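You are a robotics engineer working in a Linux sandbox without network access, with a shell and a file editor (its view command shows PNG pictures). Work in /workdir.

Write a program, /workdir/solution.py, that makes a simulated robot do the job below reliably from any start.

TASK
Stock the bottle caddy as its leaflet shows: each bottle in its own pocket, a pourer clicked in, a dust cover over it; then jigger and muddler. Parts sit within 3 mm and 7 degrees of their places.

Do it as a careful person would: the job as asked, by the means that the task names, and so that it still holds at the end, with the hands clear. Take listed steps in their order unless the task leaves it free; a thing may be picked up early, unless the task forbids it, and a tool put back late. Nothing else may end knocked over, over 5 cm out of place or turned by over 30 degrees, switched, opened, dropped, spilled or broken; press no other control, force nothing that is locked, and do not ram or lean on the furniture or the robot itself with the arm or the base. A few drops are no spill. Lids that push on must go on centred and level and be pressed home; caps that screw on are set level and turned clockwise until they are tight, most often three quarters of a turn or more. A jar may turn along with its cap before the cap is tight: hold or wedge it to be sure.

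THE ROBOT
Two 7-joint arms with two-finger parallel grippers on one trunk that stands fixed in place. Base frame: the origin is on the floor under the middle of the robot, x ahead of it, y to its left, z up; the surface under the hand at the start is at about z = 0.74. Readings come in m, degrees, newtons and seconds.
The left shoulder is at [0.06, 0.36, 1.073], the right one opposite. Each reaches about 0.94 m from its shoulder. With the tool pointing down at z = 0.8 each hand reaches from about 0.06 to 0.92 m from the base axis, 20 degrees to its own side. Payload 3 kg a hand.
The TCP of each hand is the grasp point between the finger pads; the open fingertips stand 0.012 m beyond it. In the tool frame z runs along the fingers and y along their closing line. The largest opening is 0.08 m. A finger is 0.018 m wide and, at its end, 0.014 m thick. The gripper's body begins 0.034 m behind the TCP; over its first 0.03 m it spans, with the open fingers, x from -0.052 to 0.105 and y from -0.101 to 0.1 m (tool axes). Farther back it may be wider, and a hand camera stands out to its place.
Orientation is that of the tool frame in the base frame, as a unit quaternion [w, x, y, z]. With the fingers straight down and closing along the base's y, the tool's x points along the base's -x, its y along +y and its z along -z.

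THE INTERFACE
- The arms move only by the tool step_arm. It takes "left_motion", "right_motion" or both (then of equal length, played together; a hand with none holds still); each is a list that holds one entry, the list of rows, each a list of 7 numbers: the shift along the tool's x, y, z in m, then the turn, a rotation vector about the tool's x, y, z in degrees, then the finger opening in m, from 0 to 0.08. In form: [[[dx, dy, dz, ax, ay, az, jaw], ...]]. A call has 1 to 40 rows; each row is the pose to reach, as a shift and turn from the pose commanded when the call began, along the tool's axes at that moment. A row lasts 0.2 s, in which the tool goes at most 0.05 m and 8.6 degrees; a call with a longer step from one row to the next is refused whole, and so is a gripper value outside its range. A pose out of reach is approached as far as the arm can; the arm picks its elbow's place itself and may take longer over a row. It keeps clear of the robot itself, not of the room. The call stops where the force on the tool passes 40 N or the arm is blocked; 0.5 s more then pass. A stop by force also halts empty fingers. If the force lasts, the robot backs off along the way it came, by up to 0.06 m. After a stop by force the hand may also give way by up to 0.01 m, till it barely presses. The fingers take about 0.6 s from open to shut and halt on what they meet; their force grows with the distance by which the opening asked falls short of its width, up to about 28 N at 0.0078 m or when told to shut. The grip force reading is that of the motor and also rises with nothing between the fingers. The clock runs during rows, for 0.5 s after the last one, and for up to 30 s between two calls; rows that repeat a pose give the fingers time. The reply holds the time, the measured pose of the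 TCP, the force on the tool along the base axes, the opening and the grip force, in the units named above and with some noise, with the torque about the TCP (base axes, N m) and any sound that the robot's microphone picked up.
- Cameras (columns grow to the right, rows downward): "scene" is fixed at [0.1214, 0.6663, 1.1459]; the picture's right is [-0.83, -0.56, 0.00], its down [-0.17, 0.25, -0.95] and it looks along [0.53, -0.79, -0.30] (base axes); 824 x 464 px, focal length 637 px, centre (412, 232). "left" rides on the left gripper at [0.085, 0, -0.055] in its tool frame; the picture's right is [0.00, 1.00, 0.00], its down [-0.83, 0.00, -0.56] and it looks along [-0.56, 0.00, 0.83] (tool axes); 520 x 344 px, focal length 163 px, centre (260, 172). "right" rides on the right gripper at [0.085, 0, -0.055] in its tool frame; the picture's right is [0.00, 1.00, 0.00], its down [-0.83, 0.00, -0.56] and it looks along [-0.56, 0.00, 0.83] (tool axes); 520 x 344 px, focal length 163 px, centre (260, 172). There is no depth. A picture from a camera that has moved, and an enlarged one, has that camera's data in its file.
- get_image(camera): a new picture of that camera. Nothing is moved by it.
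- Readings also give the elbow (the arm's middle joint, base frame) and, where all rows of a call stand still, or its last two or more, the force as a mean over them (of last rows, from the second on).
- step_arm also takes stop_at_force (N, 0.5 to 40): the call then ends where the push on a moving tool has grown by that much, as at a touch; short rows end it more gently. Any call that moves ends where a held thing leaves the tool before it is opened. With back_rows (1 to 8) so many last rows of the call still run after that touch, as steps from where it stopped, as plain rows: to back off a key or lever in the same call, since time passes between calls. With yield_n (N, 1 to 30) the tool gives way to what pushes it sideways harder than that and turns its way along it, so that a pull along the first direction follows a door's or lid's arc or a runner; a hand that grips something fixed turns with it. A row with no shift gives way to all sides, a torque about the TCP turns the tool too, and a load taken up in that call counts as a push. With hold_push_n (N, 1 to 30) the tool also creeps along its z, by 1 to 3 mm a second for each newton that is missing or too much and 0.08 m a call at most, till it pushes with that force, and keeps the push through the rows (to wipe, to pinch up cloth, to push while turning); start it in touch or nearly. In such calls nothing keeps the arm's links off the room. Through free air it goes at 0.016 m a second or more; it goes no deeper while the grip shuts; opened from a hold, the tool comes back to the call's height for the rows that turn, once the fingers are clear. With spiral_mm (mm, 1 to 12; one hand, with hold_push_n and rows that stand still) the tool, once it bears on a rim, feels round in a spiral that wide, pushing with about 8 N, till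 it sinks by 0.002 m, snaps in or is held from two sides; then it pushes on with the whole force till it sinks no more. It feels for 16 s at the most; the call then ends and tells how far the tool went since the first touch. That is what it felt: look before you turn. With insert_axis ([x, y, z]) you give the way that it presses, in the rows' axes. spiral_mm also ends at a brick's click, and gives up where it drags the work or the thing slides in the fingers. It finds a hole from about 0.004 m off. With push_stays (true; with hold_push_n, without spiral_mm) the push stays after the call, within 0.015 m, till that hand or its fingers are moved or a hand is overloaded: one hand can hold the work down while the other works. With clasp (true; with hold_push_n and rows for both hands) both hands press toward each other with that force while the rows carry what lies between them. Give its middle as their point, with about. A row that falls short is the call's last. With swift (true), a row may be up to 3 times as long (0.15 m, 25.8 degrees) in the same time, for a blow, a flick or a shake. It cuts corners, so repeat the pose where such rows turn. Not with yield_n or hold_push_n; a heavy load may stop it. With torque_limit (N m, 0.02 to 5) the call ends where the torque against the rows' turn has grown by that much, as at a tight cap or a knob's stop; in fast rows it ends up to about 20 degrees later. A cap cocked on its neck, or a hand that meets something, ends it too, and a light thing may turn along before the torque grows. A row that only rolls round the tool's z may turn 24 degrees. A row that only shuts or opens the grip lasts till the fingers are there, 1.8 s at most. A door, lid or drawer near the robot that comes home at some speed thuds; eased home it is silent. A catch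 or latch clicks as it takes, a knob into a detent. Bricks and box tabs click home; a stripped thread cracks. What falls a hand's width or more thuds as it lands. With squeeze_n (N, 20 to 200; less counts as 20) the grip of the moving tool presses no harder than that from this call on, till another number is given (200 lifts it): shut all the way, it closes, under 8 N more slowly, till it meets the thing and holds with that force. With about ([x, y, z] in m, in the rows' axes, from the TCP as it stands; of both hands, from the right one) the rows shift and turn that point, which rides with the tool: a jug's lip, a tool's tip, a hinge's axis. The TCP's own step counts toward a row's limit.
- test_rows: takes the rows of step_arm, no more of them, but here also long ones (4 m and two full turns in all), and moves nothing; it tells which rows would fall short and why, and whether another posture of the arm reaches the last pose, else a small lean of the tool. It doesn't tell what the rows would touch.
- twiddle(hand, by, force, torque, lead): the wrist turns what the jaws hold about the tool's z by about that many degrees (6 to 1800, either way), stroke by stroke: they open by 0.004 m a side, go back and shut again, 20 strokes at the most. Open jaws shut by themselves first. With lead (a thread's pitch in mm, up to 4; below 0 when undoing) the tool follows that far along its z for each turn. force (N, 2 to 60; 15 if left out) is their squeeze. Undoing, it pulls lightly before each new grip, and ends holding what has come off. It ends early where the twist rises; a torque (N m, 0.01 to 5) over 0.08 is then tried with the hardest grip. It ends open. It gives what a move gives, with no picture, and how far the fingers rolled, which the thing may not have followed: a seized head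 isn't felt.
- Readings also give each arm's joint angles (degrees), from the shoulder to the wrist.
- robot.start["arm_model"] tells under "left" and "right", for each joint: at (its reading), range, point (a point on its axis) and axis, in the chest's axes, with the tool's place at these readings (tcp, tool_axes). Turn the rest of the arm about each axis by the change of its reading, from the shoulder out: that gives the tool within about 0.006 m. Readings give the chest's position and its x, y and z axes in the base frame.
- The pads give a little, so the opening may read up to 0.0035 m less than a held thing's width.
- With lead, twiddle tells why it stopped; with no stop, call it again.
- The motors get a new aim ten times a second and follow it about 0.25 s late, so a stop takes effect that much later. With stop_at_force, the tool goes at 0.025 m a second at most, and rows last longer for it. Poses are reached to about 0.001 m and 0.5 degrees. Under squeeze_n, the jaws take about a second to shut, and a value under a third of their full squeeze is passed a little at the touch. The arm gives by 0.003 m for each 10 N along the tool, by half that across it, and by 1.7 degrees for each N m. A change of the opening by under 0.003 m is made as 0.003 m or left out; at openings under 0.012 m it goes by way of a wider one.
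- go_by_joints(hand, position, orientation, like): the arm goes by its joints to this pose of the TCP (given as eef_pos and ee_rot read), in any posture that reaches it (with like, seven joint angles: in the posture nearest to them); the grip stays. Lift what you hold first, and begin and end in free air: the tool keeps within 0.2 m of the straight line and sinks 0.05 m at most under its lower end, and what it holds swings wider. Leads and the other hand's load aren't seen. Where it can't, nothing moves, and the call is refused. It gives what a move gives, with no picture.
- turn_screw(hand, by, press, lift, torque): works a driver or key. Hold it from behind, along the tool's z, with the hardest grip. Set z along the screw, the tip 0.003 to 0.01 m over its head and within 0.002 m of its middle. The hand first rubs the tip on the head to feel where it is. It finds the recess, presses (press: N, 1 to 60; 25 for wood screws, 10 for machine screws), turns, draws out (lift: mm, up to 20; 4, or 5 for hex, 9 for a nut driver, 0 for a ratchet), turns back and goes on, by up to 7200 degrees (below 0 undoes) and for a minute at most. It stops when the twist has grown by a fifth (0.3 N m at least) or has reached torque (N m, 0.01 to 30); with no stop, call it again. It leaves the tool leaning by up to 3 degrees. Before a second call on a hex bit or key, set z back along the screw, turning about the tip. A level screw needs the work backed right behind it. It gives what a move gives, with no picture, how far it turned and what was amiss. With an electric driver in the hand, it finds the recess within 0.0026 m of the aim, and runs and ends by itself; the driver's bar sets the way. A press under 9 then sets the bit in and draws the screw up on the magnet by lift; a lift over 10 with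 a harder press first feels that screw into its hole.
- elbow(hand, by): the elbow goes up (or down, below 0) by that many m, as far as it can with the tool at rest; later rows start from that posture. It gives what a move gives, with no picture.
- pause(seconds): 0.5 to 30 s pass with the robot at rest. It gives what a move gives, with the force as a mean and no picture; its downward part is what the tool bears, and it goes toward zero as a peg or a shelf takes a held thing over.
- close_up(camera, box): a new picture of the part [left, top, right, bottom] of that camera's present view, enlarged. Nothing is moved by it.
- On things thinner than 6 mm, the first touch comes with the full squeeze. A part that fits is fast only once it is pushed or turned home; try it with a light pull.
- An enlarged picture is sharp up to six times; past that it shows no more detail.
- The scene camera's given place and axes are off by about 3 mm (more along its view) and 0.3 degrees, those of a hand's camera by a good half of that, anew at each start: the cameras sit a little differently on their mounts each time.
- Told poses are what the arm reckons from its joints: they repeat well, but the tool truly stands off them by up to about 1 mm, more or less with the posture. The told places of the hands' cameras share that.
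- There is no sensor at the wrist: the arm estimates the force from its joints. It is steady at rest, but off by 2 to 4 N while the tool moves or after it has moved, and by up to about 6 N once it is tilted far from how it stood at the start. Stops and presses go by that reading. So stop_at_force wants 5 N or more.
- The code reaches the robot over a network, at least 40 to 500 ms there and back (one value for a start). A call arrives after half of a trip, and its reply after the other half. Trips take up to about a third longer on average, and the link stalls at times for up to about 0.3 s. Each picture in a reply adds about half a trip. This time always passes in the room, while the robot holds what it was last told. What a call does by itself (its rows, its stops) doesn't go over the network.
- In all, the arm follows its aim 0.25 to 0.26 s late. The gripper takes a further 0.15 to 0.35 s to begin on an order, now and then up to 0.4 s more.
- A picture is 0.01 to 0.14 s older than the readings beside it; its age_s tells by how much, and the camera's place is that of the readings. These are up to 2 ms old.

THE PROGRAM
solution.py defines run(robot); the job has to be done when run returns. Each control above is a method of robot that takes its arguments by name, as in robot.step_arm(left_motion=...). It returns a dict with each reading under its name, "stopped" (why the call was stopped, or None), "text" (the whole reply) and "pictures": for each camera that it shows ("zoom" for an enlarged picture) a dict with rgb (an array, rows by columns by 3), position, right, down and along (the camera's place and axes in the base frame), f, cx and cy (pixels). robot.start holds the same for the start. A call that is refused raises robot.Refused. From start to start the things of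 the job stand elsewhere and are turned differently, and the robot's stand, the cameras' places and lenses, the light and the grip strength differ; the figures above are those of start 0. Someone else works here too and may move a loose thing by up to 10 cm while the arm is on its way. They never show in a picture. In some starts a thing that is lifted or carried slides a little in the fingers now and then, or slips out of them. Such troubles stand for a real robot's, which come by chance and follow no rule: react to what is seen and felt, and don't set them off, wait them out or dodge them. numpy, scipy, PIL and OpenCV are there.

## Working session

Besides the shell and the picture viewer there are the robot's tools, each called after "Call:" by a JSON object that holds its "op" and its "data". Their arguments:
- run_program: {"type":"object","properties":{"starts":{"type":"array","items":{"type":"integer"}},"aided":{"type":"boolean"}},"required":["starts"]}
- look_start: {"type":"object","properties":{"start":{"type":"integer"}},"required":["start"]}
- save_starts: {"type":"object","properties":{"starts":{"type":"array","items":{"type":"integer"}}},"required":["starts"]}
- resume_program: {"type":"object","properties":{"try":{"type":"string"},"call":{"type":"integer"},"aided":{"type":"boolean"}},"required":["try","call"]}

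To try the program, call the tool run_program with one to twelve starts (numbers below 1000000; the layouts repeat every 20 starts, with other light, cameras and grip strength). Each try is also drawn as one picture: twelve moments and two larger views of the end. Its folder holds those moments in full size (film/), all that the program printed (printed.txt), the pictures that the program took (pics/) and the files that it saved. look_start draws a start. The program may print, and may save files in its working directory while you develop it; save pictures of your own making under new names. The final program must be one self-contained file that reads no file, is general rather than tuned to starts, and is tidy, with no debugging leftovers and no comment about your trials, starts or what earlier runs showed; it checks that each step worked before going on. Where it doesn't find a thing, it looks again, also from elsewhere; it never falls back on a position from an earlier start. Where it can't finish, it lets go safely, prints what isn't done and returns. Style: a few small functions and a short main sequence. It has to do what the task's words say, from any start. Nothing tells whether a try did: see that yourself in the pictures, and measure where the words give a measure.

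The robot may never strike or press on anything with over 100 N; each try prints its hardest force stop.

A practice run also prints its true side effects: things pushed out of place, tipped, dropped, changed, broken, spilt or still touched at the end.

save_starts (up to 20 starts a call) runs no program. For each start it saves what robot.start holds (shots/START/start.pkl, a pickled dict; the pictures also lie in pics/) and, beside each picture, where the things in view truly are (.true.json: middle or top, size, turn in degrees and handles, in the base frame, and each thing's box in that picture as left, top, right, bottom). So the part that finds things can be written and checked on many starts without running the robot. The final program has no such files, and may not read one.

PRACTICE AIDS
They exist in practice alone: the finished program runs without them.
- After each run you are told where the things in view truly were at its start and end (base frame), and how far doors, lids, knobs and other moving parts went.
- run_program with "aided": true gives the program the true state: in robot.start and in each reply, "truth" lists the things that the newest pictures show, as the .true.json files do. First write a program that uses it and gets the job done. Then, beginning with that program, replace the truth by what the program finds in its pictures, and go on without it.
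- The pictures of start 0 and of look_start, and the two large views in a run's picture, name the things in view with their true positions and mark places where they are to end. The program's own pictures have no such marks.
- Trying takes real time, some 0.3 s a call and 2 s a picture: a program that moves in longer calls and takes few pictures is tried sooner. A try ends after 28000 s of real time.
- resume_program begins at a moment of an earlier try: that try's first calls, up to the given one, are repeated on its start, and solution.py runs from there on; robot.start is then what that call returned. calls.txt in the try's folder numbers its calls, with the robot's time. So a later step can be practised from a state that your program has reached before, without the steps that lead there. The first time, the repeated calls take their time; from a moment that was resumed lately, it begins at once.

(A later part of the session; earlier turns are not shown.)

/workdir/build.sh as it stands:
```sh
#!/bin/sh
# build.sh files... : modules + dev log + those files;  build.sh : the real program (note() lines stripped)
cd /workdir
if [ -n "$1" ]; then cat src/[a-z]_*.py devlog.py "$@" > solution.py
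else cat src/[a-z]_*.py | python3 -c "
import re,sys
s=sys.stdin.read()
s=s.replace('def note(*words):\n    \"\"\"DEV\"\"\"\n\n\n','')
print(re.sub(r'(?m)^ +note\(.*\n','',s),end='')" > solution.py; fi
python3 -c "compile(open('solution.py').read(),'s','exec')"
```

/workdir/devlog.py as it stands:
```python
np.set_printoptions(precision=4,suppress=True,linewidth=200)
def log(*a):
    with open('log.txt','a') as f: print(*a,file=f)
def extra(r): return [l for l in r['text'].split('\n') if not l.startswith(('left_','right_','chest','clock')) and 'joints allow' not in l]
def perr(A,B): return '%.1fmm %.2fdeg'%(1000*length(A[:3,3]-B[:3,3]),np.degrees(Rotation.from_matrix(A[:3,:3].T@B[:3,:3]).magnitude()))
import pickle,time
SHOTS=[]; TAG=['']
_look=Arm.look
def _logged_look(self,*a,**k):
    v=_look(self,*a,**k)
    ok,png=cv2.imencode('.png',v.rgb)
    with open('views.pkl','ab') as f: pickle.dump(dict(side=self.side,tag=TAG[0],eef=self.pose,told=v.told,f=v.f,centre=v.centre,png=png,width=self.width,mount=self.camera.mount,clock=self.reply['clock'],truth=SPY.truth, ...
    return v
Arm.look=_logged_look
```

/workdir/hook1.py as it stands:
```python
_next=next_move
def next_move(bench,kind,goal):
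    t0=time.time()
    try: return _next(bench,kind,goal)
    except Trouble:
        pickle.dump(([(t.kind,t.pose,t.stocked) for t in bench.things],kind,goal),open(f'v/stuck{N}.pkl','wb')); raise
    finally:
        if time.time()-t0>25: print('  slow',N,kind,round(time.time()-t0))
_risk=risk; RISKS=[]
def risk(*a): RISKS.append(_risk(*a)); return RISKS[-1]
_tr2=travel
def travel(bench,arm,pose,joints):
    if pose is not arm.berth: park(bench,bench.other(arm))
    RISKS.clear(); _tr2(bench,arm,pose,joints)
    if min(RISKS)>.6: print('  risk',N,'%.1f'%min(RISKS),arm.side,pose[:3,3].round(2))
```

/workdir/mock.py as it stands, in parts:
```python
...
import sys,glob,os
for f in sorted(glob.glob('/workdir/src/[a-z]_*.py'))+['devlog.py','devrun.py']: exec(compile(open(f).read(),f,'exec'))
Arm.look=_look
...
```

```bash
cd /workdir; cat o1.txt o2.txt | sed -E 's/(po|co|ru|cu|ca|ba|ji|mu)[LR][0-9]+(,[lr][0-9]+)* //g; s/clock 0.0 //; s/MB [0-9]+ END//' | cut -c1-260
```

```text
0  (pouw39>0.59,0.10)R11 (pouw39>0.58,0.07)R11 (pouw39>0.53,0.07)R11 (pouw39>0.61,0.10)R12 END calls 665 real 82  clear [11. 72.]
2  (pouw25>0.66,0.17)R8 (pouw39>0.58,0.17)R10 END calls 628 real 47  clear [14. 14.]
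4  (pouw25>0.55,0.22)R10 (pouw29>0.61,0.22)L11 END calls 614 real 52  clear [32. 29.]
6  (pouw29>0.48,0.17)R11 (pouw39+>0.42,0.17)R13 (pouw39+>0.49,0.14)R16 (covw32>0.46,0.17)R5 (pouw39++>0.57,0.24)R22 END calls 677 real 83  clear [29. 36.]
  risk 8 14.9 right [ 0.84 -0.13  1.01]
  risk 8 11.9 right [ 0.8  -0.2   1.05]
8  (rumw25>0.83,0.14)L9 (pouw39>0.70,0.07)R14 SHORT right [ 0.84  -0.127  0.99 ] [  7.  66.  22.  34.  -6.  82. -75.],r30 (pouw29++>0.73,0.14)R19 SHORT right [ 0.841 -0.201  0.99 ] [ 17.  64.  -7.  34.  -9.  87. -87.],r45,r30 (mudw22>0.81,0.10)R4 (pouw29>0.71,
10  (pouw25>0.72,0.07)R9 (pouw9+>0.72,0.07)R17 END calls 620 real 51  clear [24. 78.]
12  (covw32>0.58,0.15)R4 (pouw39>0.64,0.17)L12 (pouw29>0.61,0.19)R16 (pouw25++>0.64,0.17)R18 END calls 680 real 70  clear [24. 39.]
14  (pouw19>0.33,-0.47)R10 SHORT right [ 0.333 -0.481  0.86 ] [ -24.   -9.   -1.  164.    7.   39. -167.] SHORT right [ 0.333 -0.481  0.86 ] [ -24.   -9.   -1.  164.    8.   39. -167.] (pouw29>0.53,0.02)R15 (mudw22>0.53,0.06)R3 (pouw39+>0.31,-0.56)R15 END call
16  (pouw19>0.68,0.15)L9 (pouw39>0.62,0.12)R11 (pouw29>0.67,0.12)R11 (pouw39>0.62,0.18)R12 END calls 685 real 82  clear [36. 48.]
  slow 18 pourer 35
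  risk 18 0.8 right [ 0.8  -0.46  0.86]
  risk 18 0.8 right [0.74 0.08 0.8 ]
18  (mudw22>0.78,0.19)R6 (covw32>0.68,0.21)R5 (pouw39>0.73,0.06)R16 (pouw25>0.56,-0.23)R9 END calls 680 real 104  clear [8. 8.]
  risk 1 3.4 right [ 0.83 -0.05  1.01]
1  (mudw22>0.79,0.10)R3 (pouw25++>0.70,0.11)R14 (pouw19>0.64,0.11)R16 END calls 671 real 90  clear [20. 34.]
3  (pouw39>0.62,0.12)R12 (pouw39>0.67,0.12)R13 (pouw9>0.68,0.15)R17 END calls 639 real 59  clear [10. 16.]
5  (covw32>0.58,0.21)L3 (pouw25++>0.55,0.12)R18 (covw32>0.58,0.09)R5 (pouw39>0.42,0.17)R12 END calls 687 real 55  clear [13. 29.]
7  (curw25>0.78,0.19)L4 (pouw19++>0.72,0.17)R20 (mudw22>0.76,0.17)R4 (pouw39++>0.66,0.17)R20 (pouw39>0.66,0.17)R11 END calls 686 real 87  clear [13. 32.]
9  (pouw29>0.60,0.05)R10 (pouw30>0.68,0.05)R14 END calls 606 real 62  clear [18. 60.]
11  (pouw39>0.49,0.22)L9 (pouw25>0.49,0.16)R10 (pouw39>0.55,0.22)R11 SHORT right [ 0.325 -0.291  0.862] [  7.  -8.  -2. 164.  28.  50.  23.] (pouw39>0.55,0.22)R11 END calls 675 real 78  clear [22. 39.]
  risk 13 3.4 left [ 0.72 -0.15  0.97]
13  (pouw29>0.59,0.15)R11 END calls 588 real 40  clear [ 8. 37.]
  risk 15 2.0 right [ 0.44 -0.24  0.86]
  risk 15 2.3 right [ 0.58 -0.02  0.98]
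15  (pouw29>0.57,0.11)R12 (pouw39++>0.56,0.13)R17 (mudw22>0.54,0.13)R3 (pouw39+>0.46,0.17)R15 END calls 692 real 69  clear [20. 21.]
17  (pouw25>0.60,0.15)R9 (pouw19>0.60,0.15)R10 (pouw39>0.52,0.15)R12 END calls 660 real 60  clear [43. 46.]
19  (pouw39>0.56,0.15)R9 (pouw39>0.56,0.23)R11 (pouw32>0.60,0.19)R18 (pouw39++>0.56,0.15)R20 END calls 676 real 67  clear [23. 23.]
```

```bash
cd /workdir; sed -i "s#glob.glob('/workdir/src/\[a-z\]_\*.py')#glob.glob(os.environ.get('SRC','/workdir/src')+'/[a-z]_*.py')#" mock.py; cat > dig.sh <<'EOF'
cat "$@" | sed -E 's/(po|co|ru|cu|ca|ba|ji|mu)[LR][0-9]+(,[lr][0-9]+)* //g; s/clock 0.0 //; s/MB [0-9]+ END//' | cut -c1-${W:-260}
EOF
export OMP_NUM_THREADS=1 OPENBLAS_NUM_THREADS=1; grep -E "^(14|8) " o1.txt | cut -c1-700
(SRC=v/src_ctx10a HOOK=hook3.py python3 mock.py "[8,14]" > o1.txt 2>&1 &  SRC=v/src_ctx10a HOOK=hook3.py python3 mock.py "[1,13,15]" > o2.txt 2>&1; wait); W=400 sh dig.sh o1.txt o2.txt
```

```text
8  baR0 caR0 cuR0 (rumw25>0.83,0.14)L9 ruL1 poR2,r30,r45,r45 (pouw39>0.70,0.07)R14 poL3,r15 SHORT right [ 0.84  -0.127  0.99 ] [  7.  66.  22.  34.  -6.  82. -75.],r30 (pouw29++>0.73,0.14)R19 poR3,r15,r15 SHORT right [ 0.841 -0.201  0.99 ] [ 17.  64.  -7.  34.  -9.  87. -87.],r45,r30 (mudw22>0.81,0.10)R4 (pouw29>0.71,0.12)R16 poR4,r0,r15 coR2 coR2 coR1 coR4 jiR0 muR1 END calls 766 clock 0.0 real 109 MB 312 END clear [48. 72.]
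14  (pouw19>0.33,-0.47)R10 SHORT right [ 0.333 -0.481  0.86 ] [ -24.   -9.   -1.  164.    7.   39. -167.] cuR0 SHORT right [ 0.333 -0.481  0.86 ] [ -24.   -9.   -1.  164.    8.   39. -167.] caL0 ruR0 baR0 poR2,r0,r0 poR3,r0,r0 (pouw29>0.53,0.02)R15 poR3,r0,r0 (mudw22>0.53,0.06)R3 (pouw39+>0.31,-0.56)R15 poR2,r0,r0 coL1 coL1 coL2 coR3 jiL0 muR0 END calls 659 clock 0.0 real 49 MB 355 END clear [15. 19.]
  risk 8 3.3 right [ 0.84 -0.13  1.01]
  risk 8 12.5 right [ 0.8  -0.2   1.05]
8  (rumw25>0.83,0.14)L9 (pouw39>0.70,0.07)R14 (pouw29++>0.73,0.14)R19 SHORT right [ 0.841 -0.201  0.99 ] [ 18.  64.  -8.  34.  -7.  87. -87.],r45,r30 (mudw22>0.81,0.10)R4 (pouw29>0.71,0.12)R16 END calls 752 real 106  clear [48. 74.]
14  (pouw19>0.33,-0.47)R10 SHORT right [ 0.333 -0.481  0.86 ] [ -24.   -9.   -1.  164.    7.   39. -167.] SHORT right [ 0.333 -0.481  0.86 ] [ -24.   -9.   -1.  164.    8.   39. -167.] (pouw29>0.53,0.02)R15 (mudw22>0.53,0.06)R3 (pouw39+>0.31,-0.56)R15 END calls 658 real 50  clear [15. 19.]
  risk 1 3.4 right [ 0.83 -0.05  1.01]
1  (mudw22>0.79,0.10)R3 (pouw25++>0.70,0.11)R14 (pouw19>0.64,0.11)R16 END calls 671 real 86  clear [20. 35.]
  risk 13 3.4 left [ 0.72 -0.15  0.97]
13  (pouw29>0.59,0.15)R11 END calls 585 real 39  clear [ 8. 39.]
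  risk 15 2.2 right [ 0.44 -0.24  0.86]
  wall 15 right -34 [ 0.44 -0.24  0.8 ] [ 0.44 -0.24  1.04] [-138.   35.  153.  157.   -9.   42.  -30.]
  wallswing 15 right -37 [-138.   35.  153.  157.   -9.   42.  -30.] [-104.   24.  129.  142.  -21.   54.  -44.]
  wallswing 15 right -16 [-104.   24.  129.  142.  -21.   54.  -44.] [-70.  13. 106. 126. -32.  66. -57.]
  risk 15 2.3 right [ 0.58 -0.02  0.98]
15  (pouw29>0.57,0.11)R12 (pouw39++>0.56,0.13)R17 (mudw22>0.54,0.13)R3 (pouw39+>0.46,0.17)R15 END calls 681 real 70  clear [-34. -37.]
```

```bash
cd /workdir; ./build.sh devrun.py; cp -r src v/src_ctx10b
```

```text
(no output)
```

Call:
{"op": "run_program", "data": {"starts": [263,295,288,286,294,298], "aided": true}}

```text
start 263: the program ran to its end; ended at 1345 s after 740 calls; force stops 0; side effects: none; picture: runs/040_start263/film.png
truly, at the start (base frame, m): bottle caddy middle [0.655, -0.107, 0.765], turned -91.0 degrees; white rum bottle middle [0.434, 0.075, 0.82], turned -137.0 degrees; dust cover middle [0.434, -0.339, 0.77], turned 152.0 degrees; cacao liqueur bottle middle [0.554, 0.102, 0.82], turned -93.0 degrees; dust cover middle [0.476, -0.202, 0.77], turned -38.0 degrees; banana liqueur bottle middle [0.667, 0.17, 0.82], turned -61.0 degrees; dust cover middle [0.42, -0.206, 0.77], turned -102.0 degrees; blue curacao bottle middle [0.513, -0.077, 0.82], turned 135.0 degrees; dust cover middle [0.759, -0.418, 0.77], turned 80.0 degrees; brass jigger middle [0.517, 0.196, 0.777], turned 156.0 degrees; beech muddler middle [0.63, -0.376, 0.817], turned -81.0 degrees; pourer middle [0.63, -0.436, 0.762], turned 113.0 degrees; pourer middle [0.423, -0.266, 0.752], turned 36.0 degrees; pourer middle [0.532, -0.484, 0.752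], turned -177.0 degrees; pourer middle [0.531, -0.231, 0.752], turned 108.0 degrees; pourer drying block middle [0.571, -0.386, 0.76], turned -81.0 degrees
truly, at the end (base frame, m): bottle caddy middle [0.655, -0.107, 0.765], turned -91.0 degrees; white rum bottle middle [0.696, 0.004, 0.836], turned -138.0 degrees; dust cover middle [0.691, -0.219, 0.946], turned 123.0 degrees; cacao liqueur bottle middle [0.694, -0.071, 0.836], turned -34.0 degrees; dust cover middle [0.694, -0.071, 0.946], turned 83.0 degrees; banana liqueur bottle middle [0.693, -0.144, 0.836], turned -137.0 degrees; dust cover middle [0.693, -0.144, 0.946], turned 93.0 degrees; blue curacao bottle middle [0.692, -0.219, 0.836], turned 134.0 degrees; dust cover middle [0.696, 0.003, 0.946], turned 94.0 degrees; brass jigger middle [0.612, -0.032, 0.793], turned 95.0 degrees; beech muddler middle [0.609, -0.179, 0.824], turned -82.0 degrees; pourer middle [0.692, -0.219, 0.931], turned -89.0 degrees; pourer middle [0.693, -0.144, 0.931], turned -90.0 degrees; pourer middle [0.696, 0.004, 0.931], turned -89.0 degrees; charger sleeve middle [0.5, 0.42, 0.77], turned -90.0 degrees; white nozzle middle [0.49, 0.495, 0.751], turned -90.0 degrees

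start 295: the program ran to its end; ended at 1747 s after 1042 calls; force stops 0; side effects: none; picture: runs/040_start295/film.png
truly, at the start (base frame, m): bottle caddy middle [0.551, -0.126, 0.765], turned -89.0 degrees; white rum bottle middle [0.664, 0.238, 0.82], turned 108.0 degrees; dust cover middle [0.349, 0.013, 0.77], turned 176.0 degrees; cacao liqueur bottle middle [0.365, 0.196, 0.82], turned 84.0 degrees; dust cover middle [0.399, -0.166, 0.77], turned -9.0 degrees; banana liqueur bottle middle [0.519, 0.192, 0.82], turned 160.0 degrees; dust cover middle [0.355, -0.266, 0.77], turned -42.0 degrees; blue curacao bottle middle [0.418, 0.081, 0.82], turned -124.0 degrees; dust cover middle [0.38, -0.419, 0.77], turned -125.0 degrees; brass jigger middle [0.413, -0.08, 0.777], turned -19.0 degrees; beech muddler middle [0.604, -0.365, 0.817], turned -93.0 degrees; pourer middle [0.654, -0.349, 0.752], turned 0.0 degrees; pourer middle [0.526, -0.385, 0.762], turned -109.0 degrees; pourer middle [0.676, -0.395, 0.752], turned 139.0 degrees; pourer middle [0.431, -0.244, 0.752], turned 53.0 degrees; pourer drying block middle [0.544, -0.363, 0.76], turned -93.0 degrees
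truly, at the end (base frame, m): bottle caddy middle [0.551, -0.126, 0.765], turned -89.0 degrees; white rum bottle middle [0.588, -0.015, 0.836], turned -10.0 degrees; dust cover middle [0.588, -0.015, 0.946], turned -94.0 degrees; cacao liqueur bottle middle [0.589, -0.089, 0.836], turned 84.0 degrees; dust cover middle [0.589, -0.089, 0.946], turned 81.0 degrees; banana liqueur bottle middle [0.59, -0.163, 0.836], turned -141.0 degrees; dust cover middle [0.591, -0.237, 0.946], turned -101.0 degrees; blue curacao bottle middle [0.591, -0.237, 0.836], turned -123.0 degrees; dust cover middle [0.59, -0.163, 0.946], turned -155.0 degrees; brass jigger middle [0.505, -0.053, 0.793], turned 148.0 degrees; beech muddler middle [0.508, -0.201, 0.824], turned -140.0 degrees; charger sleeve middle [0.4, 0.42, 0.77], turned -90.0 degrees; white nozzle middle [0.39, 0.495, 0.751], turned -90.0 degrees; red nozzle middle [0.39, 0.56, 0.751], turned -90.0 degrees; cream charger middle [0.41, 0.33, 0.782], turned -90.0 degrees; cream charger middle [0.45, 0.33, 0.782], turned -90.0 degrees

start 288: the program ran to its end; ended at 1808 s after 951 calls; force stops 0; side effects: none; picture: runs/040_start288/film.png
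truly, at the start (base frame, m): bottle caddy middle [0.803, -0.162, 0.765], turned -89.0 degrees; white rum bottle middle [0.968, 0.199, 0.82], turned -168.0 degrees; dust cover middle [0.67, -0.027, 0.77], turned 104.0 degrees; cacao liqueur bottle middle [0.709, 0.193, 0.82], turned -52.0 degrees; dust cover middle [0.638, -0.392, 0.77], turned -2.0 degrees; banana liqueur bottle middle [0.661, -0.138, 0.82], turned 10.0 degrees; dust cover middle [0.655, -0.512, 0.77], turned 76.0 degrees; blue curacao bottle middle [0.726, 0.053, 0.82], turned -152.0 degrees; dust cover middle [0.932, -0.444, 0.77], turned -141.0 degrees; brass jigger middle [0.607, 0.111, 0.777], turned -164.0 degrees; beech muddler middle [0.825, -0.41, 0.817], turned -97.0 degrees; pourer middle [0.625, -0.228, 0.752], turned 92.0 degrees; pourer middle [0.656, -0.483, 0.752], turned -95.0 degrees; pourer middle [0.836, -0.366, 0.762], turned -149.0 degrees; pourer middle [0.808, -0.514, 0.752], turned 66.0 degrees; red nozzle middle [0.64, 0.51, 0.751], turned -90.0 degrees
truly, at the end (base frame, m): bottle caddy middle [0.803, -0.162, 0.765], turned -89.0 degrees; white rum bottle middle [0.84, -0.051, 0.836], turned 84.0 degrees; dust cover middle [0.839, -0.051, 0.946], turned 0.0 degrees; cacao liqueur bottle middle [0.841, -0.126, 0.836], turned -112.0 degrees; dust cover middle [0.84, -0.126, 0.946], turned 28.0 degrees; banana liqueur bottle middle [0.841, -0.199, 0.836], turned 11.0 degrees; dust cover middle [0.841, -0.199, 0.946], turned -150.0 degrees; blue curacao bottle middle [0.843, -0.273, 0.836], turned -97.0 degrees; dust cover middle [0.843, -0.272, 0.946], turned -142.0 degrees; brass jigger middle [0.758, -0.089, 0.793], turned -165.0 degrees; beech muddler middle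 [0.76, -0.236, 0.824], turned -82.0 degrees; pourer middle [0.84, -0.051, 0.931], turned -91.0 degrees; pourer middle [0.841, -0.199, 0.931], turned -89.0 degrees; pourer middle [0.843, -0.273, 0.931], turned -90.0 degrees; pourer middle [0.841, -0.126, 0.931], turned -88.0 degrees

start 286: the program ran to its end; ended at 1482 s after 808 calls; force stops 0; side effects: none; picture: runs/040_start286/film.png
truly, at the start (base frame, m): bottle caddy middle [0.522, -0.101, 0.765], turned -93.0 degrees; white rum bottle middle [0.54, 0.169, 0.82], turned 58.0 degrees; dust cover middle [0.388, -0.18, 0.77], turned -13.0 degrees; cacao liqueur bottle middle [0.457, 0.17, 0.82], turned 62.0 degrees; dust cover middle [0.391, -0.241, 0.77], turned -110.0 degrees; banana liqueur bottle middle [0.39, 0.008, 0.82], turned 8.0 degrees; dust cover middle [0.395, -0.087, 0.77], turned -90.0 degrees; dust cover middle [0.349, -0.472, 0.77], turned 33.0 degrees; brass jigger middle [0.643, 0.18, 0.777], turned -135.0 degrees; beech muddler middle [0.595, -0.365, 0.817], turned -90.0 degrees; pourer middle [0.427, -0.41, 0.752], turned 85.0 degrees; pourer middle [0.565, -0.289, 0.752], turned -175.0 degrees; pourer middle [0.324, -0.416, 0.752], turned -22.0 degrees; pourer middle [0.61, -0.461, 0.752], turned 43.0 degrees; cream charger middle [0.53, 0.33, 0.782], turned -90.0 degrees; cream charger middle [0.49, 0.33, 0.782], turned -90.0 degrees
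truly, at the end (base frame, m): bottle caddy middle [0.522, -0.101, 0.765], turned -93.0 degrees; white rum bottle middle [0.567, 0.008, 0.836], turned 116.0 degrees; dust cover middle [0.558, -0.14, 0.946], turned 61.0 degrees; cacao liqueur bottle middle [0.562, -0.066, 0.836], turned 124.0 degrees; dust cover middle [0.553, -0.214, 0.946], turned 116.0 degrees; banana liqueur bottle middle [0.558, -0.141, 0.836], turned 65.0 degrees; dust cover middle [0.563, -0.066, 0.946], turned 90.0 degrees; blue curacao bottle middle [0.554, -0.214, 0.836], turned 142.0 degrees; dust cover middle [0.567, 0.008, 0.946], turned -161.0 degrees; brass jigger middle [0.48, -0.024, 0.793], turned -144.0 degrees; beech muddler middle [0.473, -0.173, 0.824], turned -93.0 degrees; pourer middle [0.567, 0.008, 0.931], turned -92.0 degrees; pourer middle [0.562, -0.066, 0.931], turned -93.0 degrees; charger sleeve middle [0.4, 0.42, 0.77], turned -90.0 degrees; white nozzle middle [0.39, 0.495, 0.751], turned -90.0 degrees; red nozzle middle [0.39, 0.56, 0.751], turned -90.0 degrees

start 294: the program ran to its end; ended at 1457 s after 892 calls; force stops 0; side effects: none; picture: runs/040_start294/film.png
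truly, at the start (base frame, m): bottle caddy middle [0.492, -0.26, 0.765], turned -90.0 degrees; white rum bottle middle [0.504, 0.056, 0.82], turned -60.0 degrees; dust cover middle [0.325, -0.209, 0.77], turned 120.0 degrees; cacao liqueur bottle middle [0.365, -0.052, 0.82], turned -16.0 degrees; dust cover middle [0.363, -0.144, 0.77], turned -22.0 degrees; banana liqueur bottle middle [0.67, 0.02, 0.82], turned 101.0 degrees; dust cover middle [0.36, -0.366, 0.77], turned -50.0 degrees; blue curacao bottle middle [0.342, 0.096, 0.82], turned -162.0 degrees; dust cover middle [0.37, -0.269, 0.77], turned -95.0 degrees; brass jigger middle [0.45, -0.034, 0.777], turned 146.0 degrees; beech muddler middle [0.597, -0.554, 0.817], turned -88.0 degrees; pourer middle [0.552, -0.449, 0.753], turned -102.0 degrees; pourer middle [0.394, -0.62, 0.752], turned -112.0 degrees; pourer middle [0.657, -0.581, 0.752], turned 124.0 degrees; pourer middle [0.571, -0.645, 0.752], turned 38.0 degrees; pourer drying block middle [0.537, -0.556, 0.76], turned -88.0 degrees
truly, at the end (base frame, m): bottle caddy middle [0.492, -0.26, 0.765], turned -90.0 degrees; white rum bottle middle [0.531, -0.149, 0.836], turned 0.0 degrees; dust cover middle [0.53, -0.223, 0.946], turned 76.0 degrees; cacao liqueur bottle middle [0.53, -0.224, 0.836], turned -17.0 degrees; dust cover middle [0.532, -0.149, 0.946], turned -7.0 degrees; banana liqueur bottle middle [0.531, -0.298, 0.836], turned 113.0 degrees; dust cover middle [0.531, -0.372, 0.946], turned -51.0 degrees; blue curacao bottle middle [0.531, -0.372, 0.836], turned -82.0 degrees; dust cover middle [0.531, -0.298, 0.946], turned 25.0 degrees; brass jigger middle [0.447, -0.186, 0.793], turned -12.0 degrees; beech muddler middle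 [0.447, -0.334, 0.824], turned -89.0 degrees; pourer middle [0.531, -0.149, 0.931], turned -88.0 degrees; pourer middle [0.53, -0.224, 0.931], turned -90.0 degrees; pourer middle [0.531, -0.372, 0.931], turned -89.0 degrees; red nozzle middle [0.34, 0.41, 0.751], turned -90.0 degrees; neck seal middle [0.34, 0.625, 0.745], turned -90.0 degrees

start 298: the program ran to its end; ended at 1473 s after 774 calls; force stops 0; side effects: none; picture: runs/040_start298/film.png
truly, at the start (base frame, m): bottle caddy middle [0.745, -0.135, 0.765], turned -87.0 degrees; white rum bottle middle [0.733, 0.124, 0.82], turned -24.0 degrees; dust cover middle [0.532, -0.295, 0.77], turned 7.0 degrees; cacao liqueur bottle middle [0.575, 0.16, 0.82], turned 155.0 degrees; dust cover middle [0.696, -0.482, 0.77], turned -163.0 degrees; banana liqueur bottle middle [0.588, -0.023, 0.82], turned -78.0 degrees; dust cover middle [0.528, -0.145, 0.77], turned -128.0 degrees; blue curacao bottle middle [0.682, 0.257, 0.82], turned 83.0 degrees; dust cover middle [0.577, -0.427, 0.77], turned 38.0 degrees; brass jigger middle [0.653, 0.112, 0.777], turned -121.0 degrees; beech muddler middle [0.795, -0.365, 0.817], turned -90.0 degrees; pourer middle [0.633, -0.469, 0.752], turned 97.0 degrees; pourer middle [0.847, -0.369, 0.752], turned 36.0 degrees; pourer middle [0.787, -0.437, 0.752], turned -146.0 degrees; pourer middle [0.607, -0.141, 0.752], turned -145.0 degrees; cream charger middle [0.61, 0.33, 0.782], turned -90.0 degrees
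truly, at the end (base frame, m): bottle caddy middle [0.745, -0.135, 0.765], turned -87.0 degrees; white rum bottle middle [0.776, -0.023, 0.836], turned -79.0 degrees; dust cover middle [0.78, -0.096, 0.946], turned -83.0 degrees; cacao liqueur bottle middle [0.781, -0.096, 0.836], turned 98.0 degrees; dust cover middle [0.79, -0.244, 0.946], turned -57.0 degrees; banana liqueur bottle middle [0.785, -0.171, 0.836], turned -14.0 degrees; dust cover middle [0.776, -0.024, 0.946], turned -25.0 degrees; blue curacao bottle middle [0.79, -0.244, 0.836], turned 151.0 degrees; dust cover middle [0.786, -0.17, 0.946], turned 127.0 degrees; brass jigger middle [0.695, -0.065, 0.793], turned -117.0 degrees; beech muddler middle [0.704, -0.213, 0.824], turned -116.0 degrees; pourer middle [0.79, -0.244, 0.931], turned -87.0 degrees; pourer middle [0.781, -0.096, 0.931], turned -89.0 degrees; pourer middle [0.785, -0.171, 0.931], turned -87.0 degrees; pourer middle [0.776, -0.023, 0.931], turned -86.0 degrees
```

```bash
cd /workdir; python3 sum.py | cut -c1-420
```

```text
288: baR15 caR30 cuR15 (rumw25)L60
     MOVED 183 white rum bottle [0.832 0.141 0.82 ] by 148 tilt 0 ruL45 poR45,r30,r45,r45* (pouw39+)R18
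     spot 0.12 e[1.4 -1.2 1.0] tilt90.0/90 yaw-1/-95 ?po28/28/ (covw32)R30
     MOVED 383 dust cover [0.731 0.102 0.77 ] by 143 tilt 0 (pouw39)R15
     spot 0.10 e[1.5 4.3 1.1] tilt90.0/90 yaw-13/86 ?po24/24/ (pouw25)R15 poR45,r30,r30* (pouw29)R15 poR45,r15,r15,r45,r30* (mudw22)R45
     MOVED 689 beech muddler [0.83 0.082 0.808] by 492 tilt 0 (pouw29)R0 poR30,r15,r0* coR30 coR15 coR15 coR30 jiR15 muR45
     END calls 951 clock 1807.6 real 1900 MB 555
295: ?po18/18/ ?po5x/- ?po21/21/ caR0 cuR0 baR0 ruL0 poR15,r0,r0* (pouw29)R15 poR45
     load 0.19 e[5.1 -2.6 0.6] tilt0.2/0 yaw150/159 slid [-0.4 -0.2 -0.1] [-0. 0. -0.]
     lower 11.3 F [-0. 1. 1.] stop
     load 0.17 e[0.4 -0.4 0.1] tilt0.1/3 yaw150/159 slid [-3.7 0.4 3.2] [0. 0. 0.],r0,r0* (pouw39++)R18 poR45,r0,r0* (mudw22)R0
     lower 15.2 F [-1. -0. -0.] stop
     MOVED 536 beech muddler [0.537 0.128 0.807] by 498 tilt 0 (pouw9)R15
     lower 26.6 F [-0. 2. -1.] stop ?po0x/- (pouw39)R15 poR15
     MOVED 662 pourer [0.34 0.269 0.753] by 65 tilt 90
     spot 0.12 e[56.3 -38.1 0.5] tilt90.0/90 yaw118/58 (pouw39)R30 poR15,r0,r0* coR0 coL0 coR30 coR30 jiR15 muL0 SLIP10
     MOVED 925 beech muddler [0.541 0.124 0.821] by 15 tilt 4
     MOVED 926 beech muddler [0.483 0.196 0.752] by 103 tilt 91 ?mu2x/- ?mu44/24x/ (mudw18)L0
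     lower 3.1 F [ 2. -4. 1.] stop
     MOVED 1005 beech muddler [0.52 0.192 0.808] by 66 tilt 0 muL0
     END calls 1042 clock 1746.5 real 1777 MB 535
294: ?po25/18/ (pouw19)R15 cuR0 caL0 ruR0 baR0 poR45,r0,r0* poR46,r0,r0* (pouw29)R15 poR30,r0,r0* (mudw22)R0
     MOVED 485 beech muddler [0.532 0.061 0.808] by 618 tilt 0 (pouw39)R0 SLIPthe
     MOVED 510 pourer [ 0.536 -0.01 0.768] by 72 tilt 91 ?po1x/- (mudw22)R0
     MOVED 590 beech muddler [0.412 0.062 0.808] by 120 tilt 0 poR15 SLIP10 poR15,r0,r0* coL0 coL0 coL15 coR30 jiL15 muR0
     END calls 892 clock 1457.0 real 1473 MB 530
298: ?po30/30/ caR0 baR0 cuR30 ruL15 poL15
     MOVED 208 dust cover [ 0.538 -0.239 0.77 ] by 56 tilt 0,r0,r15* (mudw22)R30
     MOVED 290 beech muddler [0.762 0.171 0.808] by 537 tilt 0 poR15,r0,r0* (covw32)R15
     MOVED 392 dust cover [0.661 0.211 0.77 ] by 380 tilt 0 poR31,r0,r0* (pouw25)R0 ?po25/25/ poR15,r0,r0* coR15 coR15 coR15 coR0 coR15 jiR15 muL30
     END calls 774 clock 1473.1 real 1512 MB 547
263: ruR0 cuR0 caR0 baR15 poR30,r0,r0* (pouw39)R30 poL15,r0,r0* (pouw39)R15
     lower 7.4 F [-1. -1. 0.] stop
     MOVED 381 pourer [0.675 0.117 0.753] by 46 tilt 90 poL31,r0,r0* (mudw22)R0
     MOVED 497 beech muddler [0.64 0.154 0.808] by 530 tilt 0 poR15,r0,r0* coR0 coR0
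     load 0.29 e[1.1 -0.6 1.8] tilt0.2/6 slid [ 4.2 0.1 11. ] [0. 0. 0.]
     lower 3.7 F [-2. -0. 7.] coR15 coR30 jiR15 muR0
     END calls 740 clock 1345.0 real 1401 MB 549
286: (pouw39+)R15 cuR0 baR0 caR0 ruR0 poL45,r0,r0* (pouw29)R0 poR45,r0,r0* (pouw39+)R30 poL31,r0,r0* (covw32)R60
     MOVED 537 dust cover [0.502 0.151 0.77 ] by 261 tilt 0 (pouw29)R30 poR15,r0,r0* coR0 coL0 coL0 coR15 jiR15 muR0
     END calls 808 clock 1482.1 real 1498 MB 541
```

```bash
cd /workdir; grep -n "" runs/040_start295/log.txt | sed -n '/SHIFT.*muddler/,+36p' | cut -c1-170 | head -48; grep -n "" runs/040_start294/log.txt | sed -n '/SLIP\|left the tool/,+22p' | cut -c1-170 | head -50
```

```text
113:#516 t869 SHIFT>0.54,0.13 muddler [ 0.604 -0.365] right cost3.0 w22 tilt0
114:    spot 0.34 e[0.4 0.8 0.5] tilt0.0/0
115:    closed 21.4/22
116:    lower 15.2 F [-1. -0. -0.] stop
117:  MOVED 536 beech muddler [0.537 0.128 0.807] by 498 tilt 0
118:    spot 0.42 e[-0.7 1.5 0.5] tilt0.0/0
119:#541 t923 SHIFT>0.46,0.25 pourer [ 0.691 -0.348] right cost19.3 w9 tilt15
120:    spot 0.22 e[0.3 0.9 1.3] tilt90.0/90 yaw0/0
121:    closed 7.3/9
122:    lower 26.6 F [-0.  2. -1.] stop
123:trouble 558 Trouble('the right arm was stopped on its way: stopped in row 34 (right hand): the held thing left the tool; the commanded pose is now the measured one')
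124:  MOVED 559 pourer [0.403 0.241 0.753] by 26 tilt 90
125:  MOVED 560 pourer [0.401 0.248 0.753] by 7 tilt 90
126:  MOVED 561 pourer [0.402 0.246 0.753] by 2 tilt 90
127:  see caddy 0.23 [ 0.55  -0.127] MB 535
128:  see leaflet 0.29 [ 0.647 -0.109] MB 535
129:  see other leaflet 0.45 [0.65  0.607] MB 535
130:  see block 0.37 [ 0.544 -0.362] MB 535
131:    again 0.00 pourer e[64.3 -185.1 -177.7] tilt90.0/0 yaw0/-89
132:  inspect 605 pourer [ 0.654 -0.348  0.753]
133:  see pourer 0.03 MB 535
134:    spot 0.00 e[71.9 -185.8 -176.7] tilt82.0/0 yaw175/-89
135:  refuted pourer
136:  see pourer 0.19 MB 535
137:#616 t1036 SHIFT>0.48,0.18 pourer [0.439 0.252] right cost11.5 w39 tilt15
138:    spot 0.23 e[-0.1 1.6 -0.4] tilt90.0/90 yaw9/-81
139:    closed 36.2/39
140:  MOVED 634 pourer [0.404 0.234 0.753] by 7 tilt 90
141:    lower -0.6 F [-1.  1. -0.] stop
142:    spot 0.03 e[97.8 -29.5 0.5] tilt82.1/90 yaw107/28
143:  see pourer 0.18 MB 535
144:#656 t1116 STOCK pourer [0.414 0.198] right cost4.6 w25 tilt15
145:  MOVED 662 pourer [0.34  0.269 0.753] by 65 tilt 90
146:    spot 0.12 e[56.3 -38.1 0.5] tilt90.0/90 yaw118/58
147:  see pourer 0.19 MB 535
148:#678 t1142 SHIFT>0.46,0.18 pourer [0.371 0.249] right cost11.2 w39 tilt30
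149:    spot 0.20 e[0.1 -0.3 -0.2] tilt90.0/90 yaw-31/58
220:#984 t1647 SHIFT>0.52,0.19 muddler [0.526 0.143] left cost8.7 w18 tilt0
221:    spot 0.44 e[0.4 -0.0 -0.5] tilt90.0/91
222:    closed 17.8/18
223:    lower 3.1 F [ 2. -4.  1.] stop
224:  MOVED 1005 beech muddler [0.52  0.192 0.808] by 66 tilt 0
225:    spot 0.30 e[-0.1 -0.0 -0.5] tilt0.0/0
226:#1010 t1688 STOCK muddler [0.52  0.192] left cost0.0 w22 tilt0
227:    spot 0.48 e[-0.1 -0.8 -0.5] tilt0.0/0
228:    closed 21.4/22
229:    load 0.29 e[0.6 -0.5 -0.7] tilt0.2/0 slid [-0.1  0.1  0.1] [-0.  0. -0.]
230:    recaddy 0.22 e[0.5 -1.5 0.0] tilt0.0/0
105:  ! 510 go_by_joints stopped (right hand): the held thing left the tool; the commanded pose is now the measured one heard: thud
106:  MOVED 510 pourer [ 0.536 -0.01   0.768] by 72 tilt 91
107:trouble 510 Trouble('the right arm was stopped on its way: stopped (right hand): the held thing left the tool; the commanded pose is now the measured one')
108:  MOVED 511 pourer [0.527 0.002 0.753] by 21 tilt 90
109:  MOVED 512 pourer [0.541 0.039 0.753] by 22 tilt 90
110:  MOVED 513 pourer [0.539 0.033 0.753] by 6 tilt 90
111:  see caddy 0.21 [ 0.491 -0.26 ] MB 530
112:  see leaflet 0.37 [ 0.604 -0.27 ] MB 530
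113:  see other leaflet 0.49 [0.598 0.455] MB 530
114:  see block 0.37 [ 0.533 -0.555] MB 530
115:    again 0.00 pourer e[40.0 -345.4 -177.0] tilt90.0/0 yaw39/-89
116:  inspect 557 pourer [ 0.571 -0.643  0.754]
117:  see pourer 0.04 MB 530
118:    spot 0.01 e[42.3 -335.6 -177.0] tilt90.0/0 yaw26/-89
119:  refuted pourer
120:  see pourer 0.21 MB 530
121:#570 t912 SHIFT>0.41,0.06 muddler [0.532 0.062] right cost3.0 w22 tilt0
122:    spot 0.42 e[0.6 0.2 -0.5] tilt0.0/0
123:    closed 21.2/22
124:  MOVED 590 beech muddler [0.412 0.062 0.808] by 120 tilt 0
125:    spot 0.44 e[1.0 -0.3 -0.5] tilt0.0/0
126:#595 t971 STOCK pourer [0.573 0.019] right cost4.3 w25 tilt15
127:    spot 0.25 e[0.5 -0.4 -0.3] tilt90.0/90 yaw-21/-111
130:  ! 610 step_arm stopped in row 10 (right hand): the held thing left the tool; the commanded pose is now the measured one heard: thud
131:  MOVED 610 pourer [0.531 0.038 0.763] by 14 tilt 113
132:trouble 610 Trouble('the right arm was stopped on its way: stopped in row 10 (right hand): the held thing left the tool; the commanded pose is now the measured one')
133:  MOVED 611 pourer [0.542 0.031 0.753] by 4 tilt 90
134:  see caddy 0.21 [ 0.491 -0.26 ] MB 530
135:  see leaflet 0.36 [ 0.605 -0.271] MB 530
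136:  see other leaflet 0.48 [0.598 0.455] MB 530
137:  see block 0.37 [ 0.533 -0.555] MB 530
138:#657 t1048 STOCK pourer [0.577 0.017] right cost4.1 w25 tilt15
139:    spot 0.36 e[0.9 -0.1 0.5] tilt90.0/90 yaw-23/-113
140:    closed 24.0/25
141:    load 0.32 e[0.2 -0.6 -1.0] tilt0.2/0 yaw120/122 slid [0.2 0.  0. ] [-0.  0.  0.]
142:    recaddy 0.20 e[0.2 0.6 0.0] tilt0.0/0
143:    spout 0.27 e[0.5 -0.4 0.7] tilt0.0/0 yaw125/124
144:    pinch right 0.0 144.6 144.6
145:    closed 8.0/8
146:    spout 0.25 e[0.4 0.7 0.2] tilt0.0/0 yaw-93/-91
147:    pinch right 0.0 2.4 2.4
148:    closed 8.0/8
149:  ! 719 step_arm  heard: snap
150:    press -6.0 F [-0. -1.  3.] stop
151:    spout 0.27 e[-0.2 0.7 -0.1] tilt0.0/0 yaw-90/-89
152:#729 t1176 STOCK cover [ 0.363 -0.144] left cost1.2 w32 tilt0
```

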